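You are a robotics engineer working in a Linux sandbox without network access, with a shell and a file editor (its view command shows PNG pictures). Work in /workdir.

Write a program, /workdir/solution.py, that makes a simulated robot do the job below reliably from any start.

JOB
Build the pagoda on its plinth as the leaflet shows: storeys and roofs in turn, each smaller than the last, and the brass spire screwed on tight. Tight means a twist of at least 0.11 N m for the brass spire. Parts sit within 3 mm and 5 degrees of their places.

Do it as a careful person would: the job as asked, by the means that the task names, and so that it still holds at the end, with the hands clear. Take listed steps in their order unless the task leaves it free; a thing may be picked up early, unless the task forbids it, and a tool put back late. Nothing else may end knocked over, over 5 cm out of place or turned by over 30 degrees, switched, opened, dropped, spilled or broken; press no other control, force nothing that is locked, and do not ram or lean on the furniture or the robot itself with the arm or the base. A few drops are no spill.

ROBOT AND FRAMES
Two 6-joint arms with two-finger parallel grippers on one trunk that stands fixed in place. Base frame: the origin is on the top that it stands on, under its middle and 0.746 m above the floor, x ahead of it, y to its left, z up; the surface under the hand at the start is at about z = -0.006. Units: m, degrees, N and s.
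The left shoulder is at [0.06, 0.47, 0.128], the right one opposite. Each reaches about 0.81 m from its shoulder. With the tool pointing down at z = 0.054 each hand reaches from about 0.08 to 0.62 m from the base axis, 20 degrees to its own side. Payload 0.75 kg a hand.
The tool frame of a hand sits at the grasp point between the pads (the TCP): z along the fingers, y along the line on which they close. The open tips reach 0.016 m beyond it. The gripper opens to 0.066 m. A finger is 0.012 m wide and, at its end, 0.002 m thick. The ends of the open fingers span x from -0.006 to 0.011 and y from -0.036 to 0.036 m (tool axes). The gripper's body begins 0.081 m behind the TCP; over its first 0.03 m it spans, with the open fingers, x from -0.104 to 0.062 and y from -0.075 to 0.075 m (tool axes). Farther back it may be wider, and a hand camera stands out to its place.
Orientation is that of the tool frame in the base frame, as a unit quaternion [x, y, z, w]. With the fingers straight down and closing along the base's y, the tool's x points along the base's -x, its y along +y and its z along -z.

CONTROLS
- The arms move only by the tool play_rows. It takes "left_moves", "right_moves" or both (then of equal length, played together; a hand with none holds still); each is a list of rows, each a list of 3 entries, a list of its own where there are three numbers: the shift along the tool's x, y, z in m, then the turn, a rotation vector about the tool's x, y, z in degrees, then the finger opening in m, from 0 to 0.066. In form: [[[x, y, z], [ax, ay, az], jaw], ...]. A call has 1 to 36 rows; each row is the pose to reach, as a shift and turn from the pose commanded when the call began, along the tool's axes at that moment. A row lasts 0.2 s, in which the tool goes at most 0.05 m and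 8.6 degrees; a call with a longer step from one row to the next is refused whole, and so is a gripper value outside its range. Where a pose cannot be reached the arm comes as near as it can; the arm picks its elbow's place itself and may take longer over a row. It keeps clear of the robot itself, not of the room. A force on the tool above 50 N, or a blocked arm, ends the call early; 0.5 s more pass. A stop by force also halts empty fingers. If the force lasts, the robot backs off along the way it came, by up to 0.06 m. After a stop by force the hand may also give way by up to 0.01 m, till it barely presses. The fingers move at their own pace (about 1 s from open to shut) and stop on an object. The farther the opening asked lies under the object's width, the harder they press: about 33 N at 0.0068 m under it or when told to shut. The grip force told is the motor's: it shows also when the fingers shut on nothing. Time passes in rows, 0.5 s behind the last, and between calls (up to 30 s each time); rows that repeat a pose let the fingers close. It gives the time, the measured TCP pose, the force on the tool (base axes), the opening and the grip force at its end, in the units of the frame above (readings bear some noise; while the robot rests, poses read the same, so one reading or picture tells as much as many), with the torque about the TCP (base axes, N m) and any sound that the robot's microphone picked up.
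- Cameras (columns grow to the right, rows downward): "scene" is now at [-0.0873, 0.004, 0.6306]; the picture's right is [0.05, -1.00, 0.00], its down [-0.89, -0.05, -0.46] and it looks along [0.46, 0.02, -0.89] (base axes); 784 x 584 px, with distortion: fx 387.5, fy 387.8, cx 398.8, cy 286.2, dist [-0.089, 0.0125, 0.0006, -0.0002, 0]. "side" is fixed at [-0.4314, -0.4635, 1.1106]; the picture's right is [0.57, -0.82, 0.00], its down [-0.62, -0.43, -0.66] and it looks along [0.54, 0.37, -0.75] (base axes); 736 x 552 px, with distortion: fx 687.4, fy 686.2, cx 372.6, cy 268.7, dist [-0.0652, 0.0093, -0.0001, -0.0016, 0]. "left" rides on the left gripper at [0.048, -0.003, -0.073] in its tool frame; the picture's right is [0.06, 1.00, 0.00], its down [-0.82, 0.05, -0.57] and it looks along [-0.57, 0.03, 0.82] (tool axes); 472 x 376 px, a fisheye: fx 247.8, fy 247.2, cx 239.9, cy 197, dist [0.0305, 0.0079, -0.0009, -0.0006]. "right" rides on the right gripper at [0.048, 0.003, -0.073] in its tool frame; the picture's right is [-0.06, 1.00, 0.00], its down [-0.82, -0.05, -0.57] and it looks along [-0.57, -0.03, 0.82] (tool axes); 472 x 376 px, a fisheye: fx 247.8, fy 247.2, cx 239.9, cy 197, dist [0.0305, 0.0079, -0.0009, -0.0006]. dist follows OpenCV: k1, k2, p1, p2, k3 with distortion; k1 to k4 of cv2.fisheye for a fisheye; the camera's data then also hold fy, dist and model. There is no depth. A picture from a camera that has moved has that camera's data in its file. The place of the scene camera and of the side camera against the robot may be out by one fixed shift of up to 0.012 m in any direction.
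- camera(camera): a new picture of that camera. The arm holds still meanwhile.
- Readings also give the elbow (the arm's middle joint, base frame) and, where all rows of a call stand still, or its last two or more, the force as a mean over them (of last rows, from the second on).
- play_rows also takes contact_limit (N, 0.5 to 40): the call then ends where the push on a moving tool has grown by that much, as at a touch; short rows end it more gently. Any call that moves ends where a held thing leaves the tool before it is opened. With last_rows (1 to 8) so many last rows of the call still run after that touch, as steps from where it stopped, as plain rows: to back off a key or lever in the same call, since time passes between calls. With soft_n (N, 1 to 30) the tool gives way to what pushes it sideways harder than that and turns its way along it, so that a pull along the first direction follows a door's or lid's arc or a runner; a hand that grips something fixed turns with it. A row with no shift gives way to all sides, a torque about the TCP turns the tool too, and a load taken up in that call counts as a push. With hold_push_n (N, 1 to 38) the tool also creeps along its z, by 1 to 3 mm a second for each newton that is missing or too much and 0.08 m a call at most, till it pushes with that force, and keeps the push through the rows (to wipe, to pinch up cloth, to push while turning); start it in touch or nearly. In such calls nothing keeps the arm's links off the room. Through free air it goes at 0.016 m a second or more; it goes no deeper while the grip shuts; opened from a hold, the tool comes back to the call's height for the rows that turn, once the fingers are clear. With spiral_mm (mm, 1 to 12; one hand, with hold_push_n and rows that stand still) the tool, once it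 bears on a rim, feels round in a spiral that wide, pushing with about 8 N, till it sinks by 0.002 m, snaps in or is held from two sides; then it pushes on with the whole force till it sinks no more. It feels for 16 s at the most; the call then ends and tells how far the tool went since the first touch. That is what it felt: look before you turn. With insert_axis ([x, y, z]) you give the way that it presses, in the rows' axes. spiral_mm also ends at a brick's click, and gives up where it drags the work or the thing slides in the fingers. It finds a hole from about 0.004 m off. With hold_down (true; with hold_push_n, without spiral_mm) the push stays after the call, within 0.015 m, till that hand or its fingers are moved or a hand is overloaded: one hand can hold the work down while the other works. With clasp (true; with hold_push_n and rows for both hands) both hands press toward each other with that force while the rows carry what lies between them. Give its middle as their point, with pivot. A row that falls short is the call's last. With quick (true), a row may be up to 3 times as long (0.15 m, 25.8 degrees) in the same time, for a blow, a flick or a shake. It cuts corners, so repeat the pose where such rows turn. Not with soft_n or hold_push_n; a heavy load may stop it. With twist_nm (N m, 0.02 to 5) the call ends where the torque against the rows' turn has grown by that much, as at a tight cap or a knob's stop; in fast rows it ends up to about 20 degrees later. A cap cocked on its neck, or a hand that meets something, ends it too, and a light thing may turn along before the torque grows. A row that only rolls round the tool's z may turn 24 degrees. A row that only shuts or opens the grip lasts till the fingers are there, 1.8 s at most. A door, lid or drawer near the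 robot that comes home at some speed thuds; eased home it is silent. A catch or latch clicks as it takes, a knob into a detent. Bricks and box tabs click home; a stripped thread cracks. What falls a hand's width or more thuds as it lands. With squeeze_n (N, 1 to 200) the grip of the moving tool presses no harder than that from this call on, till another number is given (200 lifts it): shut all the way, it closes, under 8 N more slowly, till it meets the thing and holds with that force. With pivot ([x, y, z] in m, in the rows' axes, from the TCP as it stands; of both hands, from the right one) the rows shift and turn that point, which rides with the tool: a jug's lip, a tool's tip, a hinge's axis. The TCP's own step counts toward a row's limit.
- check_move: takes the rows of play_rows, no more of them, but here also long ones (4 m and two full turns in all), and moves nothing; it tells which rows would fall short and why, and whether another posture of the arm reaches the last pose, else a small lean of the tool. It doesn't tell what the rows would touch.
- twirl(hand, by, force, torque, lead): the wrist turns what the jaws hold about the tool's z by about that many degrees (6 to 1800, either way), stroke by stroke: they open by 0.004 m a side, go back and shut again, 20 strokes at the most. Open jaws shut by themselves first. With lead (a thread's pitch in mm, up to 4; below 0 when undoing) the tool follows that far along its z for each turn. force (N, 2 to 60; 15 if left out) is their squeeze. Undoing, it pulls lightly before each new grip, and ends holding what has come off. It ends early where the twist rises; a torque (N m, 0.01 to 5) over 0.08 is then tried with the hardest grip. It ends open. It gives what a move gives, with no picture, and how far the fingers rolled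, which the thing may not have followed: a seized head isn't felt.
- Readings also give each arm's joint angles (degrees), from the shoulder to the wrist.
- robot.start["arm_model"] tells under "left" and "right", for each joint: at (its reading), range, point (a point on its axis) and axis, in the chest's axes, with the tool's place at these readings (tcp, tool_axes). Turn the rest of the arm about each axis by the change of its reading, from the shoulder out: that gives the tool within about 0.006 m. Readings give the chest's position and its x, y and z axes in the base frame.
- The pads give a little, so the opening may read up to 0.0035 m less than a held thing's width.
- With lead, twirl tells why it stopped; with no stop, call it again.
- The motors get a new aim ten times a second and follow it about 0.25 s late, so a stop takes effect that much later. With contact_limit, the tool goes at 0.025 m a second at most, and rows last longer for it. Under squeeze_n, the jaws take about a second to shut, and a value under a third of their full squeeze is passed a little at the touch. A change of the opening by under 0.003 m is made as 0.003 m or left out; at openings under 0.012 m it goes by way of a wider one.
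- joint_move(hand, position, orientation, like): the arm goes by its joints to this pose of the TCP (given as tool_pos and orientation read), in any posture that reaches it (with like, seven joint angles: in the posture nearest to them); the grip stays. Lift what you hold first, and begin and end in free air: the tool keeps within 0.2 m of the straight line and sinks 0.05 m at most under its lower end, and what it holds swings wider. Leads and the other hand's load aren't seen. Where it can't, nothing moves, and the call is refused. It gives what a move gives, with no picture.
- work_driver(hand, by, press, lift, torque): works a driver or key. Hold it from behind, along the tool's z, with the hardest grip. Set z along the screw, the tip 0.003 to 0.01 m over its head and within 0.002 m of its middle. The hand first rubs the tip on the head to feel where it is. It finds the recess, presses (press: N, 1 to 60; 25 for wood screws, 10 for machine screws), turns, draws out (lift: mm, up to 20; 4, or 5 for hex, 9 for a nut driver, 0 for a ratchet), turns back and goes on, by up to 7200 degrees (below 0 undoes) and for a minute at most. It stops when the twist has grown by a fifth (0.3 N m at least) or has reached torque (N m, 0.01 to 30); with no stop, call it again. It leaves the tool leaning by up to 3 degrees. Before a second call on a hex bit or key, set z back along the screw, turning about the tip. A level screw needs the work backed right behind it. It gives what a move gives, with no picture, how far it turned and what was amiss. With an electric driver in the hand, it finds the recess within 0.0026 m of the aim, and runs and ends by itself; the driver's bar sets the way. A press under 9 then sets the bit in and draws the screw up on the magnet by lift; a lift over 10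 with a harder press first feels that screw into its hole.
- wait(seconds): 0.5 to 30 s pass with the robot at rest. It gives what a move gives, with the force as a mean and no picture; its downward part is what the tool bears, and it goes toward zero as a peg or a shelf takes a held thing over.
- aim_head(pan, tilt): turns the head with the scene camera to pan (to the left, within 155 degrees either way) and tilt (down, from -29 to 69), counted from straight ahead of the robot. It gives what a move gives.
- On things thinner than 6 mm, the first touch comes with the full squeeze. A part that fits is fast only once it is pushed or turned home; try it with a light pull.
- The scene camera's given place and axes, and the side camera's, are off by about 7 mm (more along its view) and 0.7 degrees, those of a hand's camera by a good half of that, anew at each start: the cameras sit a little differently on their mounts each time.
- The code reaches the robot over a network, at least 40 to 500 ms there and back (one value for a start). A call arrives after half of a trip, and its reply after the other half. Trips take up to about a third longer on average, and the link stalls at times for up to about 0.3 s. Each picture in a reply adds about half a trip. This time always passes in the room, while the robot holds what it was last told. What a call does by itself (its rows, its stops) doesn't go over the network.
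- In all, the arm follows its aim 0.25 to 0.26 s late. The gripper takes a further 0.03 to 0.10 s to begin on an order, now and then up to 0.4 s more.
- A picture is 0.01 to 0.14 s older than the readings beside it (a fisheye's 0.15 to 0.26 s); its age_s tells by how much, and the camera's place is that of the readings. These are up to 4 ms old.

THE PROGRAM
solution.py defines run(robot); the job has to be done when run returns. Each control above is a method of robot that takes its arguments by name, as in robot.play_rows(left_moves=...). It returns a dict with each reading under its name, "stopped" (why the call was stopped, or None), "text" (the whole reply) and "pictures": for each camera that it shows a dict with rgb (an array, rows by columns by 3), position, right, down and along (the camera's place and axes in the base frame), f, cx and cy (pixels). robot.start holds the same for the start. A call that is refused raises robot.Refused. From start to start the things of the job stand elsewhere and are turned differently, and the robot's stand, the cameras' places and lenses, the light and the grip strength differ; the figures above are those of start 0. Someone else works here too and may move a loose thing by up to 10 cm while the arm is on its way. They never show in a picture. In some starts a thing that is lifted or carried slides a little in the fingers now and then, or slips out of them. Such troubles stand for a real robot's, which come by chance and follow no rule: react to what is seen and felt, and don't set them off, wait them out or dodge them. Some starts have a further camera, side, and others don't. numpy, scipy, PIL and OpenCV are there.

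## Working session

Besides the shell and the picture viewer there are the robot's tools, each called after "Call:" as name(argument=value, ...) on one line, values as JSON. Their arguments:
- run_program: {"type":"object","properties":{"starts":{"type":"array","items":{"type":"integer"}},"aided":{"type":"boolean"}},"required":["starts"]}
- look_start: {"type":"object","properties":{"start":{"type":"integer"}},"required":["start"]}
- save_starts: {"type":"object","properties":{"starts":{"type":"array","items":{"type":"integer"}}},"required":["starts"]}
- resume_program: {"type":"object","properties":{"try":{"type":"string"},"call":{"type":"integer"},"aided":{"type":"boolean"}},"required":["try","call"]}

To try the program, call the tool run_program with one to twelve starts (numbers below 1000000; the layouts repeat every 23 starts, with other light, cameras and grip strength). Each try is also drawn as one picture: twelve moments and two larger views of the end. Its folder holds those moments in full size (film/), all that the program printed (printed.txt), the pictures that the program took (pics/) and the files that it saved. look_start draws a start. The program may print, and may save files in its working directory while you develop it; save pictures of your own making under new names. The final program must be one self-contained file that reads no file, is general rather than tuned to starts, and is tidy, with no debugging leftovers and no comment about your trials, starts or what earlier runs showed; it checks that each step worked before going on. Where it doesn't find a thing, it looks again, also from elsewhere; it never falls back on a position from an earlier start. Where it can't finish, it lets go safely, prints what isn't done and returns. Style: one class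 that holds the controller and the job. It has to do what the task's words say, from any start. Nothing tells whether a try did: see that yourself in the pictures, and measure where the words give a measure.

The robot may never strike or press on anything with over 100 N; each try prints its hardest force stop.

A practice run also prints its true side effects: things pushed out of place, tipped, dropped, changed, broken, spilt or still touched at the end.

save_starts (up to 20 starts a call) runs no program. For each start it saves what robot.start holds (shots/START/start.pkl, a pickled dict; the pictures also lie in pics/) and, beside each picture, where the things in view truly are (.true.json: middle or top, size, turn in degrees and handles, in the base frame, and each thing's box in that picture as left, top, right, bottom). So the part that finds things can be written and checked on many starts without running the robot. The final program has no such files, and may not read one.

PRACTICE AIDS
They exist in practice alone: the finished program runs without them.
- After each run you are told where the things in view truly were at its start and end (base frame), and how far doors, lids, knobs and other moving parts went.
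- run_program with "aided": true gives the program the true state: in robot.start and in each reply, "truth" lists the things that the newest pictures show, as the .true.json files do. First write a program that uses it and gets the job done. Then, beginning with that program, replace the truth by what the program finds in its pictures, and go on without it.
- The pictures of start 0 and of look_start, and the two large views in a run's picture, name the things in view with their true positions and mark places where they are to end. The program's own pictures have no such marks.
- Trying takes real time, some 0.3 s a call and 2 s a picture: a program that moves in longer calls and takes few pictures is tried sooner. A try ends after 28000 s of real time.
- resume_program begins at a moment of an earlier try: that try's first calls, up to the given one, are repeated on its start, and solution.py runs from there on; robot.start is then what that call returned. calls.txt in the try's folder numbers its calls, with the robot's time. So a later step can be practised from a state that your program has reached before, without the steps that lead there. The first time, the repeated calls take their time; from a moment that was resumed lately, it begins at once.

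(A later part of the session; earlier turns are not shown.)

```bash
cd /workdir && ls && wc -l src/* && cat mk.sh && cat src/v0.py src/v1.py
```

```text
__pycache__
col.py
dump.py
ed.py
fing.pkl
fing.py
geo.pkl
geo.py
geo2.py
geo3.py
geo4.pkl
geo4.py
hyst.pkl
kin.py
lib.py
mk.sh
mock.py
mont.py
oor.py
pics
runs
shots
solution.py
src
src_027
start0
t1.py
t10.py
t11.py
t12.py
t13.py
t14.py
t15.py
t16.py
t17.py
t18.py
t19.py
t2.py
t20.py
t21.py
t3.py
t4.py
t5.py
t6.py
t7.py
t8.py
t9.py
vis.py
  422 src/c0.py
  285 src/c1.py
  193 src/c2.py
   60 src/c3.py
   98 src/dev.py
   10 src/e0.py
   17 src/e1.py
   20 src/e2.py
   19 src/e3.py
   82 src/k0.py
   65 src/k1.py
  124 src/v0.py
   86 src/v1.py
   93 src/v2.py
  120 src/v3.py
   11 src/x0.py
 1705 total
#!/bin/bash
# mk.sh final | mk.sh dev 'extra python'
cd /workdir/src; cat v0.py v1.py v2.py v3.py k0.py k1.py c?.py > ../solution.py
if [ "$1" = dev ]; then cat x0.py dev.py >> ../solution.py; echo "$2" >> ../solution.py; fi
python3 -m py_compile ../solution.py
from types import SimpleNamespace
import cv2
import numpy as np
from scipy.sparse.csgraph import dijkstra
from scipy.spatial import ConvexHull
from scipy.spatial.transform import Rotation

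TABLE, RED, WALL, SLATE, STONE, WOOD, BRASS, GOLD, FINGER, RAIL, FRAME, PANE, DOOR, RISER = range(14)
QUARTERS = (0, 90, 180, 270)
inv = np.linalg.inv

def pose(place=(0, 0, 0), axes=None):
    T = np.eye(4)
    T[:3, 3] = place
    if axes is not None:
        T[:3, :3] = axes
    return T

def twist(x):
    return pose(x[:3], cv2.Rodrigues(np.asarray(x[3:], float))[0])

def untwist(T):
    return np.r_[T[:3, 3], Rotation.from_matrix(T[:3, :3]).as_rotvec()]

def turn(axis, degrees):
    return twist(np.r_[0, 0, 0, np.radians(degrees) * np.eye(3)['xyz'.index(axis)]])

def carry(T, points):
    return np.asarray(points) @ T[:3, :3].T + T[:3, 3]

def unit(v):
    return v / (np.linalg.norm(v, axis=-1, keepdims=True) + 1e-12)

def lathe(sides, profile):
    """Edges and convex slices of a body with this many sides; its profile is (half width, height, material beneath) in mm."""
    r, z = np.array([(0, 0)] + [p[:2] for p in profile], float).T / 1000
    z[0] = z[1]
    stuff = [p[2] for p in profile]
    angle = 2 * np.pi * np.arange(sides) / sides
    out = np.c_[np.cos(angle), np.sin(angle), np.zeros(sides)]
    corner = (out + np.roll(out, -1, 0)) / (1 + np.cos(angle[1]))
    up = np.array([0, 0, 1.0])
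    rings = [a * corner + b * up for a, b in zip(r, z)]
    normals = [unit(dz * out - dr * up) for dr, dz in zip(np.diff(r), np.diff(z))]
    edges, planes, stuffs = [], [], []
    for i, n in enumerate(normals):
        if i:
            edges.append(np.stack([np.roll(rings[i], 1, 0), rings[i], normals[i - 1], n], 1))
        if z[i + 1] > z[i]:
            edges.append(np.stack([rings[i], rings[i + 1], n, np.roll(n, -1, 0)], 1))
            planes.append(np.vstack([np.c_[n, (n * rings[i]).sum(1)], np.r_[up, z[i + 1]], np.r_[-up, -z[i]]]))
            stuffs.append([stuff[i]] * sides + [stuff[i + 1], stuff[i - 1]])
    return SimpleNamespace(edges=np.vstack(edges), planes=np.array(planes), stuffs=np.array(stuffs), round=sides > 4, panels=[])

def paint(shape, wall, panels):
    """Put mirrored panels (from, to, bottom, top, material) on all four walls of a shape."""
    shape.panels, edges = panels, [shape.edges]
    for near, far, low, high, _ in panels:
        corners = np.array([(wall, far, low), (wall, far, high), (wall, near, high), (wall, near, low), (wall, far, low)])
        sides = np.array([(a, b, (1, 0, 0), (1, 0, 0)) for a, b in zip(corners, corners[1:] if near else corners[1:3])])
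        edges += [carry(turn('z', a), sides * (1, mirror, 1)) for a in QUARTERS for mirror in (-1, 1)]
    shape.edges = np.vstack(edges)

def cast(bodies, directions):
    depth = np.full(len(directions), np.inf)
    stuff = np.full(len(directions), TABLE)
    for shape, T in bodies:
        normals = shape.planes[..., :3] @ T[:3, :3].T
        slope = (directions @ normals.reshape(-1, 3).T).reshape(len(directions), *normals.shape[:2])
        t = (shape.planes[..., 3] + normals @ T[:3, 3]) / np.where(np.abs(slope) < 1e-9, 1e-9, slope)
        entry = np.where(slope <= -1e-9, t, -np.inf)
        near = entry.max(2)
        near[(near >= np.where(slope > -1e-9, t, np.inf).min(2)) | (near <= 0)] = np.inf
        rows = np.flatnonzero(near.min(1) < depth)
        solid = near[rows].argmin(1)
        side = entry[rows, solid].argmax(1)
        depth[rows], stuff[rows] = near[rows, solid], shape.stuffs[solid, side]
        if shape.panels:
            rows = rows[stuff[rows] == WALL]
            hit = carry(inv(T), directions[rows] * depth[rows, None])
            out, up = np.abs(hit[:, :2]).min(1), hit[:, 2]
            for near, far, low, high, material in shape.panels:
                stuff[rows[(near <= out) & (out < far) & (low < up) & (up < high)]] = material
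    return depth, stuff

def project(view, X):
    k = view.dist
    if view.fisheye:
        r = np.hypot(X[..., 0], X[..., 1]) + 1e-12
        t = np.minimum(np.arctan2(r, X[..., 2]), 1.6)
        s = t * np.polyval([k[3], k[2], k[1], k[0], 1], t * t) / r
        x, y = X[..., 0] * s, X[..., 1] * s
    else:
        z = np.maximum(X[..., 2], 1e-3)
        a, b = X[..., 0] / z, X[..., 1] / z
        r2 = np.minimum(a * a + b * b, 3)
        s = np.polyval([k[4], k[1], k[0], 1], r2)
        x = a * s + 2 * k[2] * a * b + k[3] * (r2 + 2 * a * a)
        y = b * s + k[2] * (r2 + 2 * b * b) + 2 * k[3] * a * b
    return np.stack([x, y], -1) * view.focal + view.centre

def rays(view, pixels):
    flat = ((np.asarray(pixels, float) - view.centre) / view.focal).reshape(-1, 1, 2)
    undistort = cv2.fisheye.undistortPoints if view.fisheye else cv2.undistortPoints
    flat = undistort(flat, np.eye(3), view.dist).reshape(-1, 2)
    return unit(np.c_[flat, np.ones(len(flat))])

def make_view(picture):
    axes = np.array([picture[k] for k in ('right', 'down', 'along')], float).T
    rgb = np.asarray(picture['rgb'], np.float32)
    return SimpleNamespace(
        rgb=rgb, smooth=cv2.GaussianBlur(rgb, (0, 0), 0.7), size=np.array(rgb.shape[1::-1]),
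        pose=pose(picture['position'], Rotation.from_matrix(axes).as_matrix()),
        focal=np.array([picture['f'], picture.get('fy', picture['f'])]), centre=np.array([picture['cx'], picture['cy']]),
        dist=np.array(picture['dist'], float), fisheye=picture['model'] == 'fisheye', 
        hidden=np.zeros(rgb.shape[:2], bool), known=np.zeros(rgb.shape[:2], bool))

def sample(image, pixels):
    flat = pixels.reshape(len(pixels), -1, 2).astype(np.float32)
    return cv2.remap(image, flat, None, cv2.INTER_LINEAR, borderMode=cv2.BORDER_REPLICATE).reshape(pixels.shape[:-1] + image.shape[2:])

def inside(view, pixels, margin=3):
    ok = ((pixels > margin) & (pixels < view.size - 1 - margin)).all(-1)
    return ok & (np.linalg.norm(pixels - view.centre, axis=-1) < 268) if view.fisheye else ok

TONES = {TABLE: (150, 118, 78), RED: (160, 45, 32), WALL: (100, 38, 25), SLATE: (48, 50, 55), STONE: (115, 110, 110),
         WOOD: (180, 145, 110), BRASS: (120, 82, 14), GOLD: (125, 88, 35), FINGER: (30, 30, 30), RAIL: (52, 26, 24),
         FRAME: (140, 120, 110), PANE: (45, 62, 42), DOOR: (48, 30, 18), RISER: (70, 64, 60)}

def tint(rgb):
    logs = np.log(np.asarray(rgb, np.float32) + 8)
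    return np.stack([0.6 * logs.mean(-1), 1.5 * (logs[..., 0] - logs[..., 1]), 1.2 * (logs[..., 1] - logs[..., 2])], -1)

TINTS = tint([TONES[k] for k in sorted(TONES)])

def outline(view, group, T, others=(), spacing=3):
    """Sample points on the edges of a group of parts that a camera sees, with the change of colour to expect."""
    bodies = [(shape, T @ place) for shape, place in group]
    found = []
    for k, (shape, place) in enumerate(group):
        a, b, n1, n2 = shape.edges.transpose(1, 0, 2)
        sight, grazing = unit(inv(bodies[k][1])[:3, 3] - a), 0.3 * ((n1 * n2).sum(1) > 0.99)
        front1, front2 = (n1 * sight).sum(1) > grazing, (n2 * sight).sum(1) > grazing
        a, b = carry(place, a), carry(place, b)
        length = np.linalg.norm(project(view, carry(T, a)) - project(view, carry(T, b)), axis=1)
        count = np.clip(np.round(length / spacing), 1, 24).astype(int) * ((front1 != front2) if shape.round else (front1 | front2))
        edge = np.repeat(np.arange(len(a)), count)
        share = (np.arange(len(edge)) - np.repeat(np.cumsum(count) - count, count) + 0.5) / count[edge]
        found.append(np.c_[a[edge] + share[:, None] * (b - a)[edge], unit(b - a)[edge], count[edge]])
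    found = np.vstack(found)
    X = carry(T, found[:, :3])
    pixels = project(view, X)
    keep = inside(view, pixels) & (X[:, 2] > 0.01)
    keep[keep] &= ~view.hidden[tuple(np.round(pixels[keep]).astype(int).T[::-1])]
    if keep.any():
        keep[keep] &= cast(bodies + list(others), unit(X[keep]))[0] > np.linalg.norm(X[keep], axis=1) - 0.0006
    if keep.sum() < 8:
        return None
    found, pixels = found[keep], pixels[keep]
    across = unit(project(view, carry(T, found[:, :3] + 1e-4 * found[:, 3:6])) - pixels)[:, ::-1] * (1, -1)
    stuff = cast(bodies + list(others), rays(view, np.vstack([pixels + 0.9 * across, pixels - 0.9 * across])))[1].reshape(2, -1)
    change = TINTS[stuff[0]] - TINTS[stuff[1]]
    contrast = np.linalg.norm(change, axis=1)
    keep = (contrast > 0.25) & ~np.isin(stuff, (RED, WALL)).all(0) & ~np.isin(stuff, (WOOD, TABLE)).all(0)
    if keep.sum() < 8:
        return None
    return SimpleNamespace(points=found[keep, :3], pixels=pixels[keep], across=across[keep], weight=1 / (0.3 + 0.05 * found[keep, 6]),
                           change=unit(change[keep]) * np.maximum(1, 0.6 / contrast[keep, None]))

def edge_candidates(view, rim, reach):
    """The four likeliest edges along each sample's normal: offsets in pixels and strengths from 0 to 1."""
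    s = np.arange(-reach - 1.5, reach + 1.6, 0.5)
    line = rim.pixels[:, None] + s[:, None] * rim.across[:, None]
    along = 1.3 * rim.across[:, None, ::-1] * (1, -1)
    rgb = (sample(view.smooth, line - along) + sample(view.smooth, line) + sample(view.smooth, line + along)) / 3
    step = tint(rgb[:, 4:]) - tint(rgb[:, :-4])
    match = (step * rim.change[:, None]).sum(2)[:, 1:-1]
    slope = np.linalg.norm(rgb[:, 3:-1] - rgb[:, 1:-3], axis=2)
    before, here, after = slope[:, :-2], slope[:, 1:-1], slope[:, 2:]
    match = np.maximum(match, 0) ** 2
    strength = np.where((here > before) & (here >= after), match / (match + 0.012), 0)
    offset = s[3:-3] + np.clip(0.25 * (before - after) / np.minimum(before - 2 * here + after, -1e-6), -0.25, 0.25)
    best = np.argsort(-strength, axis=1)[:, :4]
    return np.take_along_axis(offset, best, 1), np.take_along_axis(strength, best, 1)

def missed(guess, doubt):
    return SimpleNamespace(pose=guess, doubt=doubt, score=0.0, support=0.0, rim=None)

def fit(view, group, guess, doubt, others=(), start=None, reaches=(6, 3, 2)):
    """Pose of a group in the camera's frame by its edges; doubt is the covariance of the guess in the group's axes."""
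    T = guess if start is None else start
    firmness = inv(doubt)
    for reach in reaches:
        rim = outline(view, group, T, others)
        if rim is None:
            return missed(guess, doubt)
        offset, strength = edge_candidates(view, rim, reach)
        X = carry(T, rim.points)
        slope = np.stack([((project(view, X + 1e-5 * axis) - rim.pixels) * rim.across).sum(1) for axis in T[:3, :3].T], 1) / 1e-5
        J = np.c_[slope, np.cross(rim.points, slope)]
        x, strayed = np.zeros(6), untwist(inv(guess) @ T)
        for blur in np.geomspace(reach / 2, max(0.6, reach / 5), 6):
            miss = offset - (J @ x)[:, None]
            odds = strength * np.exp(-0.5 * (miss / blur) ** 2)
            belief = odds / (odds.sum(1, keepdims=True) + 0.1) * rim.weight[:, None] / max(1, blur ** 2)
            H = J.T @ (J * belief.sum(1)[:, None]) + firmness
            x += np.linalg.solve(H, J.T @ (belief * miss).sum(1) - firmness @ (strayed + x))
        T = T @ twist(x)
    agreed = (strength * np.exp(-0.5 * ((offset - (J @ x)[:, None]) / 0.8) ** 2)).max(1) * rim.weight
    return SimpleNamespace(pose=T, doubt=inv(H), score=agreed.sum() / rim.weight.sum(), support=agreed.sum(), rim=rim)
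```

```bash
cd /workdir && cat src/v2.py src/v3.py
```

```text
def peg(z, stuff):
    return [(8, z, stuff), (8, z + 8, WOOD), (6.2, z + 10, WOOD), (0, z + 10, WOOD)]

def make_plinth():
    shape = lathe(4, [(65, 3.4, RISER), (65, 18.4, RISER), (47.5, 18.4, STONE), (47.5, 31, RISER)] + peg(31, STONE))
    shape.edges = np.delete(shape.edges, range(12, 16), 0)  # The foot of the upper step lies in shadow.
    return SimpleNamespace(name='plinth', stuff=STONE, shape=shape, half=0.065, rise=0.031)

def make_storey(number, wall):
    half = wall / 1000
    shape = lathe(4, [(wall, 0, RED), (wall, 25.4, WALL), (wall, 27.5, GOLD), (wall, 30, WALL)] + peg(30, RED))
    paint(shape, half, [(0.385 * half, 0.785 * half, 0.0048, 0.0231, FRAME), (0, 0.28 * half, 0.001, 0.023, DOOR),
                        (0.45 * half, 0.715 * half, 0.0111, 0.0197, PANE)])
    return SimpleNamespace(name=f'storey {number}', stuff=RED, shape=shape, half=half, rise=0.030, width=2 * half, tips=0.013,
                           yaws=QUARTERS, pitches=FROM_ABOVE + [*range(48, 181, 12), *range(-168, -35, 12)], faces=(0, 90, 180))

def make_roof(number, eave, deck):
    profile = [(eave, 0, SLATE), (eave, 3, RAIL), (eave, 4.4, SLATE), (deck, 15.6, SLATE), (deck, 23.9, RAIL),
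               (deck, 26.3, GOLD), (deck, 28, SLATE)]
    profile += peg(28, SLATE) if number < 4 else [(2.4, 28, SLATE), (2.4, 37, BRASS), (0, 37, BRASS)]
    return SimpleNamespace(name=f'roof {number}', stuff=SLATE, shape=lathe(4, profile), half=eave / 1000, rise=0.028,
                           width=deck / 500, tips=0.0185, yaws=QUARTERS, pitches=FROM_ABOVE, faces=(0,))

def make_spire():
    profile = [(11.5, 0), (11.5, 12.8), (8.4, 16.5), (4.3, 20.1), (2.2, 20.1)]
    for r, z in zip(np.linspace(6.8, 4.8, 5), np.linspace(21.9, 41.9, 5)):
        profile += [(2.2, z - 1), (r, z - 1), (r, z + 1), (2.2, z + 1)]
    profile += [(2.2, 46.6), (3.95, 49.3), (0.9, 55), (0, 55)]
    pitches = [*range(0, 31, 5)] + [sign * pitch for sign in (1, -1) for pitch in (68, 73, 78, 90, 102, 114, 126, 138)]
    return SimpleNamespace(name='spire', stuff=BRASS, shape=lathe(20, [(*p, BRASS) for p in profile]), half=0.0115, rise=0.055,
                           width=0.023, yaws=range(0, 360, 12), pitches=pitches, faces=(0, 102))

# The parts in building order. A grip on one is given by a yaw and a pitch in its axes, a face by its tilt from upright.
FROM_ABOVE = [-20, -10, 0, 10, 20, 30, 36]
PARTS = [make_plinth(), make_storey(1, 29), make_roof(1, 60, 27.7), make_storey(2, 25), make_roof(2, 52.5, 23.75),
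         make_storey(3, 21), make_roof(3, 45, 19.85), make_storey(4, 17), make_roof(4, 37.5, 13.7), make_spire()]
SPIRE = len(PARTS) - 1
OPEN = 0.066
FINGER_EDGES = np.array([[(9.66, 0.03, 16.91), (-0.58, -0.06, 16.83)], [(-0.94, 0.12, 15.31), (-23.74, 6.43, -51.52)],
                         [(8.32, 1.73, 18.49), (17.69, 21.26, -27.41)], [(10.89, 6.17, -42.69), (18.80, 7.31, -51.12)],
                         [(4.35, 7.69, -54.72), (19.60, 8.00, -54.60)]]) / 1000
FINGER_HULL = np.array([(10.5, -0.3, 17.5), (-1.5, -0.5, 17.5), (-25, 6, -52), (-26, 30, -60), (40, 30, -60), (25, 22, -35),
                        (19, 21, -27), (10, 3, 18)]) / 1000

def finger_mask(view, mount, gap):
    mask = np.zeros(view.rgb.shape[:2], np.uint8)
    for side in (-1, 1):
        corners = project(view, carry(inv(mount), (FINGER_HULL + (0, gap / 2, 0)) * (1, side, 1)))
        cv2.fillConvexPoly(mask, cv2.convexHull(np.round(corners).astype(np.int32)), 1)
    return cv2.dilate(mask, np.ones((3, 3))) > 0

def finger_solids(gap):
    """Both fingers as a shape that hides what lies behind it."""
    hulls = [ConvexHull((FINGER_HULL + (0, gap / 2, 0)) * (1, side, 1)).equations * (1, 1, 1, -1) for side in (-1, 1)]
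    return SimpleNamespace(edges=np.zeros((0, 4, 3)), planes=np.array(hulls), stuffs=np.full((2, len(hulls[0])), FINGER), round=False, panels=[])

def find_mount(views, nominal):
    """Where a hand's camera truly sits on the tool, from the edges of the open fingers in its pictures."""
    points, runs, signs = [], [], []
    for side in (-1, 1):
        for (a, b), sign, count in zip(FINGER_EDGES, (1, 1, -1, 1, -1), (3, 14, 14, 6, 6)):
            share = np.linspace(0.06, 0.92, count) if count > 6 else np.linspace(0.2, 0.8, count)
            points += list((a + share[:, None] * (b - a) + (0, OPEN / 2, 0)) * (1, side, 1))
            runs += [(b - a) * (1, side, 1) * 0.01] * count
            signs += [-sign * side] * count
    points, view = np.array(points), views[0]
    seen = lambda mount, X=points: project(view, carry(inv(mount), X))
    across = unit(seen(nominal, points + runs) - seen(nominal))[:, ::-1] * (1, -1) * np.array(signs)[:, None]
    greys = [np.log(v.smooth.mean(2) + 20) for v in views]

    def contrast(pixels, step):
        rise = [sample(g, pixels + step * across) - sample(g, pixels - step * across) for g in greys]
        return np.mean(np.clip(rise, -0.1, 0.5), 0) * inside(view, pixels)

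    span = np.arange(-0.012, 0.0121, 0.0008)
    shifts = np.stack(np.meshgrid(span, span, span), -1).reshape(-1, 3)
    scores = contrast(project(view, carry(inv(nominal), points - shifts[:, None])), 2.5).sum(1)
    mount = pose(shifts[scores.argmax()]) @ nominal
    firmness = np.diag([0.004] * 3 + [np.radians(0.3)] * 3) ** 2
    for reach in (5, 3, 2.5, 2.5):
        pixels, s = seen(mount), np.arange(-reach, reach + 0.01, 0.25)[:, None]
        line = pixels + s[..., None] * across
        rise = sum(sample(v.smooth.mean(2), line + 0.5 * across) - sample(v.smooth.mean(2), line - 0.5 * across) for v in views)
        peak = np.maximum(rise, 0) ** 2 * (np.abs(s - s[rise.argmax(0), 0]) < 2)
        offset = (peak * s).sum(0) / (peak.sum(0) + 1e-9)
        J = np.stack([((seen(mount @ twist(1e-6 * e)) - pixels) * across).sum(1) for e in np.eye(6)], 1) / 1e-6
        x, strayed = np.zeros(6), untwist(inv(nominal) @ mount)
        for _ in range(5):
            weight = (rise.max(0) > 5 * len(views)) * inside(view, pixels) / (0.16 + (offset - J @ x) ** 2)
            x = np.linalg.solve(J.T @ (J * weight[:, None]) + inv(firmness), J.T @ (weight * offset) - inv(firmness) @ strayed)
        mount = mount @ twist(x)
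    return mount

def spread(across, up, tilt, yaw):
    """Covariance of a pose from its deviations in m and degrees."""
    return np.diag(np.r_[across, across, up, np.radians([tilt, tilt, yaw])] ** 2)

def lattice(span, step, heights=(0,)):
    line = np.arange(-span, span + 1e-9, step)
    return np.stack(np.meshgrid(line, line, heights), -1).reshape(-1, 3)

def search(view, group, guesses, shifts, doubt, others=(), keep=2, blur=None):
    """The best fit after trying each guess (base frame) at each shift."""
    back = inv(view.pose)
    step = np.diff(np.unique(shifts[:, 0])).min(initial=1) * view.focal[0] / np.linalg.norm((back @ guesses[0])[:3, 3])
    blur = blur or float(np.clip(0.5 * step, 1, 3))
    slopes = np.stack(np.gradient(cv2.GaussianBlur(tint(view.smooth), (0, 0), blur), axis=(1, 0)), -1) * 2.5 * blur
    slopes[view.hidden] = 0
    slopes = np.pad(slopes, ((1, 1), (1, 1), (0, 0), (0, 0)))
    ranked = []
    for guess in guesses:
        rim = outline(view, group, back @ guess, others, spacing=5)
        if rim is not None:
            pixels = project(view, carry(back @ guess, rim.points) + (shifts @ back[:3, :3].T)[:, None])
            u, v = np.clip(np.round(pixels) + 1, 0, view.size + 1).astype(int).transpose(2, 0, 1)
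            wanted = (rim.change[:, :, None] * rim.across[:, None]).astype(np.float32)
            match = np.maximum(np.einsum('snck,nck->sn', slopes[v, u], wanted), 0) ** 2
            scores = (match / (match + 0.05)) @ rim.weight / rim.weight.sum()
            ranked.append((scores.max(), back @ pose(shifts[scores.argmax()]) @ guess))
    ranked.sort(key=lambda entry: -entry[0])
    reaches = (7, 4, 3, 2) if blur > 1.5 else (4, 2, 2)
    fits = [fit(view, group, T, doubt, others, reaches=reaches) for _, T in ranked[:keep]]
    return max(fits, key=lambda f: f.score, default=missed(back @ guesses[0], doubt))

CELL = 0.0025
LYING = pose((0, 0, 0.0088)) @ turn('y', 102) @ pose((0, 0, -0.012))

def ramp(image, low, high):
    return np.clip((image - low) / (high - low), 0, 1)

def disc(radius):
    return cv2.getStructuringElement(cv2.MORPH_ELLIPSE, (2 * int(radius / CELL) + 1,) * 2)

def top_view(view, centre, span):
    """The picture laid on a level square round centre: each cell's place, and its colour against the table's."""
    line = np.arange(-span, span, CELL)
    places = np.stack(np.broadcast_arrays(centre[0] + line[:, None], centre[1] + line, centre[2]), -1)
    X = carry(inv(view.pose), places)
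    pixels = project(view, X)
    seen = inside(view, pixels) & (X[..., 2] > 0.02) & (sample((view.hidden | view.known).astype(np.float32), pixels) < 0.5)
    tints = tint(sample(view.smooth, pixels))
    warm = seen & (tints[..., 1:].sum(-1) > 0.3)
    table = np.median(tints[warm], 0) if warm.any() else TINTS[TABLE]
    light, red, yellow = (tints - table).transpose(2, 0, 1)
    return SimpleNamespace(places=places, seen=seen, light=light, red=red, yellow=yellow, dark=ramp(-light, 0.08, 0.25),
                           grey=ramp(-(red + yellow) / table[1:].sum(), 0.3, 0.6))

def spots(view, stuff, centre, span, count):
    """Poses on the table where the colours suggest a part of this material, likeliest first."""
    height = {RED: 0.022, SLATE: 0.008, STONE: 0.02, BRASS: 0.009}[stuff]
    top = top_view(view, centre + (0, 0, height), span)
    body, size = {RED: (ramp(top.red, 0.25, 0.6), 0.012), SLATE: (top.grey * top.dark, 0.027),
                  STONE: (top.grey * (1 - 0.7 * top.dark), 0.04),
                  BRASS: (ramp(top.yellow, 0.1, 0.5) * ramp(-top.red, -0.6, -0.35), 0.01)}[stuff]
    body = cv2.morphologyEx((body * top.seen).astype(np.float32), cv2.MORPH_CLOSE, disc(min(0.7 * size, 0.02)))
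    likely = cv2.GaussianBlur(body, (0, 0), size / CELL) - 0.6 * cv2.GaussianBlur(body, (0, 0), 2.5 * size / CELL)
    peaks = np.argwhere((likely == cv2.dilate(likely, disc(0.025))) & (likely > 0.06))
    found = []
    for i, j in peaks[np.argsort(-likely[tuple(peaks.T)])][:count]:
        place, yaw = top.places[i, j] - (0, 0, height), 0
        if stuff == BRASS:
            away = top.places[..., :2] - place[:2]
            far = np.linalg.norm(away, axis=-1)
            tail = (away * (body * (far > 0.016) * (far < 0.045))[..., None]).sum((0, 1))
            yaw = np.degrees(np.arctan2(tail[1], tail[0]))
        found.append(pose(place) @ turn('z', yaw))
    return found

def find_parts(view, wanted, centre, span):
    """Fits (in the camera's frame) of those wanted parts that stand on the table round centre."""
    found, near = {}, view.fisheye
    shifts = lattice(0.018, 0.003, (-0.012, 0, 0.012)) if near else lattice(0.012, 0.003)
    for stuff in {PARTS[k].stuff for k in wanted}:
        kin = [k for k, part in enumerate(PARTS) if part.stuff == stuff]
        for spot in spots(view, stuff, np.array(centre), span, 3 if near or stuff == BRASS else len(kin) + 4):
            if stuff == BRASS and not near:
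                if not any(np.linalg.norm((view.pose @ f.pose - spot)[:2, 3]) < 0.04 for f in found.values()):
                    found.setdefault(SPIRE, missed(inv(view.pose) @ spot @ LYING, None))
                continue
            if stuff == BRASS:
                guesses, doubt = [spot @ turn('z', a) @ LYING for a in range(-30, 31, 10)] + [spot], spread(0.006, 0.006, 4, 4)
            else:
                guesses, doubt = [spot @ turn('z', a) for a in range(0, 90, 10)], spread(0.01, 0.01, 4 if near else 1, 6)
            fits = {k: search(view, [(PARTS[k].shape, np.eye(4))], guesses, shifts, doubt) for k in kin}
            k = max(fits, key=lambda k: fits[k].score)
            if k in wanted and fits[k].score > (found[k].score if k in found else 0.45) and fits[k].support > 30:
                found[k] = fits[k]
    return found

def find_tumbled(view, k, middle, others):
    """The best fit of a storey or roof that may lie on any face, or lean on something, round about middle."""
    turns = [(a, tilt, b) for tilt in (12, 30) for a in range(0, 360, 45) for b in range(0, 90, 13)]
    turns += [(a, tilt, 0) for tilt in (65, 90, 115, 156) for a in range(0, 360, 12)] + [(a, 180, 0) for a in range(0, 90, 13)]
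    guesses = [pose(middle) @ turn('z', a) @ turn('y', tilt) @ turn('z', b) @ pose((0, 0, -0.015)) for a, tilt, b in turns]
    shifts = lattice(0.028, 0.004, (-0.018, 0, 0.018) if view.fisheye else (0,)) @ facing(middle - view.pose[:3, 3]).T
    return search(view, [(PARTS[k].shape, np.eye(4))], guesses, shifts, spread(0.01, 0.01, 8, 8), others, 12, 3 if view.fisheye else 1.6)

def find_leaflet(view, table):
    """The leaning leaflet as a box, by the line where its paper meets the table."""
    top = top_view(view, (0.55, 0, table), 0.55)
    paper = np.where(top.seen, top.grey * (1 - 0.5 * top.dark), 0.4).astype(np.float32)
    x, y = np.meshgrid(*[np.arange(-0.3, 0.301, CELL)] * 2, indexing='ij')
    best = (0.35, None)
    for yaw in range(-36, 37, 2):
        back, side = carry(turn('z', -yaw), np.stack([x, y, 0 * x], -1)).transpose(2, 0, 1)[:2]
        strip = (np.abs(back) < 0.02) & (np.abs(side) < 0.205)
        ends = (back > 0) & (back < 0.04) & (np.abs(side) > 0.23) & (np.abs(side) < 0.28)
        kernel = np.sign(back) * strip / (strip.sum() / 2) - 0.6 * ends / ends.sum()
        score = cv2.filter2D(paper, -1, kernel.astype(np.float32))[:, 70:-70]
        if score.max() > best[0]:
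            best = (score.max(), pose(top.places[:, 70:-70][np.unravel_index(score.argmax(), score.shape)]) @ turn('z', yaw))
    return None if best[1] is None else box(best[1] @ turn('y', 18) @ pose((0.03, 0, 0.135)), 0.03, 0.215, 0.145)
```

```bash
cd /workdir && cat src/k0.py src/k1.py
```

```text
SHOULDERS = {'left': np.array([0.06, 0.47, 0.1278]), 'right': np.array([0.06, -0.47, 0.1278])}
OTHER = {'left': 'right', 'right': 'left'}
UPPER, CRANK, FORE, HAND = np.hypot(0.3, 0.06), np.arctan2(0.06, 0.3), 0.3, 0.1998
LOWEST, HIGHEST = np.radians([[-168, -98, 24, -165, 18, -168], [168, 65, 170, 165, 122, 168]])
STOPS = np.radians([[-174, -103, 15, -174, 5, -174], [174, 69, 177, 174, 125, 174]])
STIFFNESS = np.array([43, 265, 227, 78, 37, 10.4])

def forward(hand, q):
    """Tool poses of joint angles (any number of them)."""
    q = np.asarray(q)
    T = pose(SHOULDERS[hand])
    for j, (a, b), link in zip(range(6), [(0, 1), (2, 0), (2, 0), (0, 1), (2, 0), (0, 1)],
                               [(0, 0, 0), (0.06, 0, 0.3), (0, 0, FORE), (0, 0, 0), (0, 0, 0), (0, 0, HAND)]):
        joint = np.tile(np.eye(4), q.shape[:-1] + (1, 1))
        joint[..., a, a] = joint[..., b, b] = np.cos(q[..., j])
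        joint[..., b, a], joint[..., a, b] = np.sin(q[..., j]), -np.sin(q[..., j])
        T = T @ joint @ pose(link)
    return T

def solve(hand, T):
    """Joint angles of tool poses (any number of them); not a number where the arm is too short."""
    wrist = T[..., :3, 3] - HAND * T[..., :3, 2] - SHOULDERS[hand]
    waist, out = np.arctan2(wrist[..., 1], wrist[..., 0]), np.hypot(wrist[..., 0], wrist[..., 1])
    cosine = ((wrist ** 2).sum(-1) - UPPER ** 2 - FORE ** 2) / (2 * UPPER * FORE)
    bend = np.arccos(np.where(np.abs(cosine) <= 1, cosine, np.nan))
    lean = np.arctan2(out, wrist[..., 2]) - np.arctan2(FORE * np.sin(bend), UPPER + FORE * np.cos(bend))
    c, s, ca, sa = np.cos(waist), np.sin(waist), np.cos(lean + bend), np.sin(lean + bend)
    M = np.stack([c * ca, s * ca, -sa, -s, c, 0 * c, c * sa, s * sa, ca], -1).reshape(*c.shape, 3, 3) @ T[..., :3, :3]
    return np.stack([waist, lean - CRANK, bend + CRANK, np.arctan2(M[..., 1, 2], M[..., 0, 2]),
                     np.arccos(np.clip(M[..., 2, 2], -1, 1)), np.arctan2(M[..., 2, 1], -M[..., 2, 0])], -1)

def slack(hand, T, trim=0):
    """Degrees left to the nearest joint limit at each pose; negative out of reach."""
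    q = solve(hand, np.asarray(T)) - trim
    return np.nan_to_num(np.degrees(np.minimum(q - LOWEST, HIGHEST - q).min(-1)), nan=-90)

def downward(place, yaw=0, pitch=0):
    return pose(place) @ turn('z', yaw) @ turn('y', 180 - pitch)

def lifted(T, height):
    return pose((0, 0, height)) @ T

def heading(T):
    """Degrees by which a pose is turned about the vertical."""
    return np.degrees(np.arctan2(T[1, 0] - T[0, 1], T[0, 0] + T[1, 1]))

def upright(T):
    """The same place and heading, standing level."""
    return pose(T[:3, 3]) @ turn('z', heading(T))

def quartered(T, like):
    """The quarter turn of a square part's pose that is nearest to like."""
    return max((T @ turn('z', a) for a in QUARTERS), key=lambda Q: np.sum(Q[:3, :3] * like[:3, :3]))

def apart(a, b):
    """Distance (m) and angle (degrees) between two poses."""
    step = untwist(inv(a) @ b)
    return np.linalg.norm(step[:3]), np.degrees(np.linalg.norm(step[3:]))

def line(hand, start, end, stride=0.04, swing=7.5):
    """Joint angles from just after start to end, no more than stride (m) and swing (degrees) apart at the tool."""
    tools = forward(hand, np.linspace(start, end, 9))
    steps = np.array([apart(a, b) for a, b in zip(tools, tools[1:])]).max(0) * 8
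    return np.linspace(start, end, int(max(steps / (stride, swing))) + 2)[1:]

def droop(hand, q):
    """How far the soft joints typically hang beyond their command."""
    reach = np.linalg.norm((forward(hand, q)[..., :2, 3] - SHOULDERS[hand][:2]), axis=-1)
    return np.radians(np.multiply.outer(reach, [0, 2.1, 0, 0, 0, 0]) + [0, 0, 0.45, 0, 0, 0])

def bearing(hand, q, push):
    """How far the command has to lie beyond the joints for the tool to bear straight down with this force."""
    rise = np.stack([(forward(hand, q + 1e-5 * e) - forward(hand, q))[..., 2, 3] for e in np.eye(6)], -1) / 1e-5
    return -push * rise / STIFFNESS

def read_pose(reply, hand):
    return pose(reply[hand + '_tool_pos'], Rotation.from_quat(reply[hand + '_orientation']).as_matrix())

def facing(direction):
    """Axes whose z runs along direction."""
    return np.linalg.svd(np.array([direction]))[2][::-1].T

HAND_BALLS = np.array([(0, 0, -105, 40), (0, 48, -92, 30), (0, -48, -92, 30), (-48, 0, -103, 30), (-80, 0, -100, 27),
                       (44, 0, -88, 22), (0, 0, -150, 40), (0, 0, -200, 42)]) / 1000
FINGER_BALLS = np.array([(4, 2, 11, 6), (4, 6, -3, 11), (2, 10, -24, 17), (0, 15, -55, 26)]) / 1000
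UPPER_ARM = slice(22, 26)

def arm_balls(hand, tools, gap=OPEN):
    """Centres and radii of balls that cover the arm at these tool poses; the fingers come first."""
    q = solve(hand, tools)
    lean, fingers = q[..., 1] + CRANK, FINGER_BALLS + (0, gap / 2, 0, 0)
    elbow = SHOULDERS[hand] + UPPER * np.stack([np.cos(q[..., 0]) * np.sin(lean), np.sin(q[..., 0]) * np.sin(lean), np.cos(lean)], -1)
    local = np.vstack([fingers, fingers * (1, -1, 1, 1), HAND_BALLS])
    centres = local[:, :3] @ np.swapaxes(tools[..., :3, :3], -1, -2) + tools[..., None, :3, 3]
    fore = centres[..., -1:, :] + np.linspace(0.17, 1, 6)[:, None] * (elbow[..., None, :] - centres[..., -1:, :])
    upper = SHOULDERS[hand] + np.linspace(0.2, 0.8, 4)[:, None] * (elbow[..., None, :] - SHOULDERS[hand])
    return np.concatenate([centres, fore, upper], -2), np.r_[local[:, 3], [0.042] * 6, [0.055] * 4]

def box(T, *half):
    return SimpleNamespace(pose=T, half=np.array(half, float))

FIXED = [box(pose((0.005, y, 0)), 0.167, 0.103, 0.012) for y in (-0.47, 0.47)]
FIXED += [box(pose((0.06, y, 0.07)), 0.072, 0.072, 0.08) for y in (-0.47, 0.47)]
FIXED += [box(pose((-0.075, y, 0.04)), 0.065, 0.05, 0.04) for y in (-0.47, 0.47)]
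FIXED += [box(pose((0, 0, 0.035)) @ turn('z', a), 0.052, 0.022, 0.04) for a in (0, 45, 90, 135)]
FIXED += [box(pose((-0.09, 0, 0.26)) @ turn('y', -27), 0.035, 0.035, 0.22)]
HEAD = box(pose((-0.13, 0, 0.62)), 0.1, 0.1, 0.16)

def clearance(boxes, centres, radii):
    """Distance of each ball from each box (last axis)."""
    back = inv(np.array([b.pose for b in boxes]))
    local = (centres @ back[:, :3, :3].reshape(-1, 3).T).reshape(*centres.shape[:-1], len(boxes), 3) + back[:, :3, 3]
    beyond = np.abs(local) - [b.half for b in boxes]
    return np.linalg.norm(np.maximum(beyond, 0), axis=-1) + np.minimum(beyond.max(-1), 0) - radii[:, None]

def cover(view, boxes=(), centres=(), radii=()):
    """The pixels that these boxes and balls cover."""
    mask, back = np.zeros(view.hidden.shape, np.uint8), inv(view.pose)
    corners = np.stack(np.meshgrid(*[(-1, 1)] * 3), -1).reshape(-1, 3)
    for b in boxes:
        X = carry(back @ b.pose, corners * b.half)
        if X[:, 2].min() > 0.02:
            cv2.fillConvexPoly(mask, cv2.convexHull(project(view, X).astype(np.int32)), 1)
    for centre, radius in zip(centres, radii):
        X = carry(back, centre)
        if X[2] > max(radius, 0.4 * np.linalg.norm(X)):
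            scale = view.focal[0] / (np.linalg.norm(X) if view.fisheye else X[2])
            cv2.circle(mask, project(view, X).astype(int).tolist(), int(radius * scale), 1, -1)
    return mask > 0

PLATE = lathe(4, [(102, 0, SLATE), (102, 8, SLATE), (0, 8, SLATE)])
PLATES = [(PLATE, pose((x, y, -0.012))) for x in (0.068, -0.056) for y in (-0.47, 0.47)]

def part_boxes(k, T):
    part = PARTS[k]
    if part.stuff == BRASS:
        return [box(T @ pose((0, 0, 0.027)), 0.01, 0.01, 0.028)]
    slab = {STONE: 0.018, RED: 0.03, SLATE: 0.008}[part.stuff]
    core = {STONE: 0.048, RED: part.half, SLATE: 0.6 * part.half}[part.stuff]
    return [box(T @ pose((0, 0, z / 2)), half, half, z / 2) for half, z in ((part.half, slab), (core, part.rise), (0.008, part.rise + 0.01))]

def part_balls(k):
    """Centres of the small balls that stand for a carried part, in its own axes."""
    if k == SPIRE:
        return np.outer(np.linspace(0.008, 0.05, 5), (0, 0, 1))
    return np.vstack([lattice(PARTS[k].half - 0.003, (PARTS[k].half - 0.003) / 2, (0.008,)), (0, 0, 0.032)])
```

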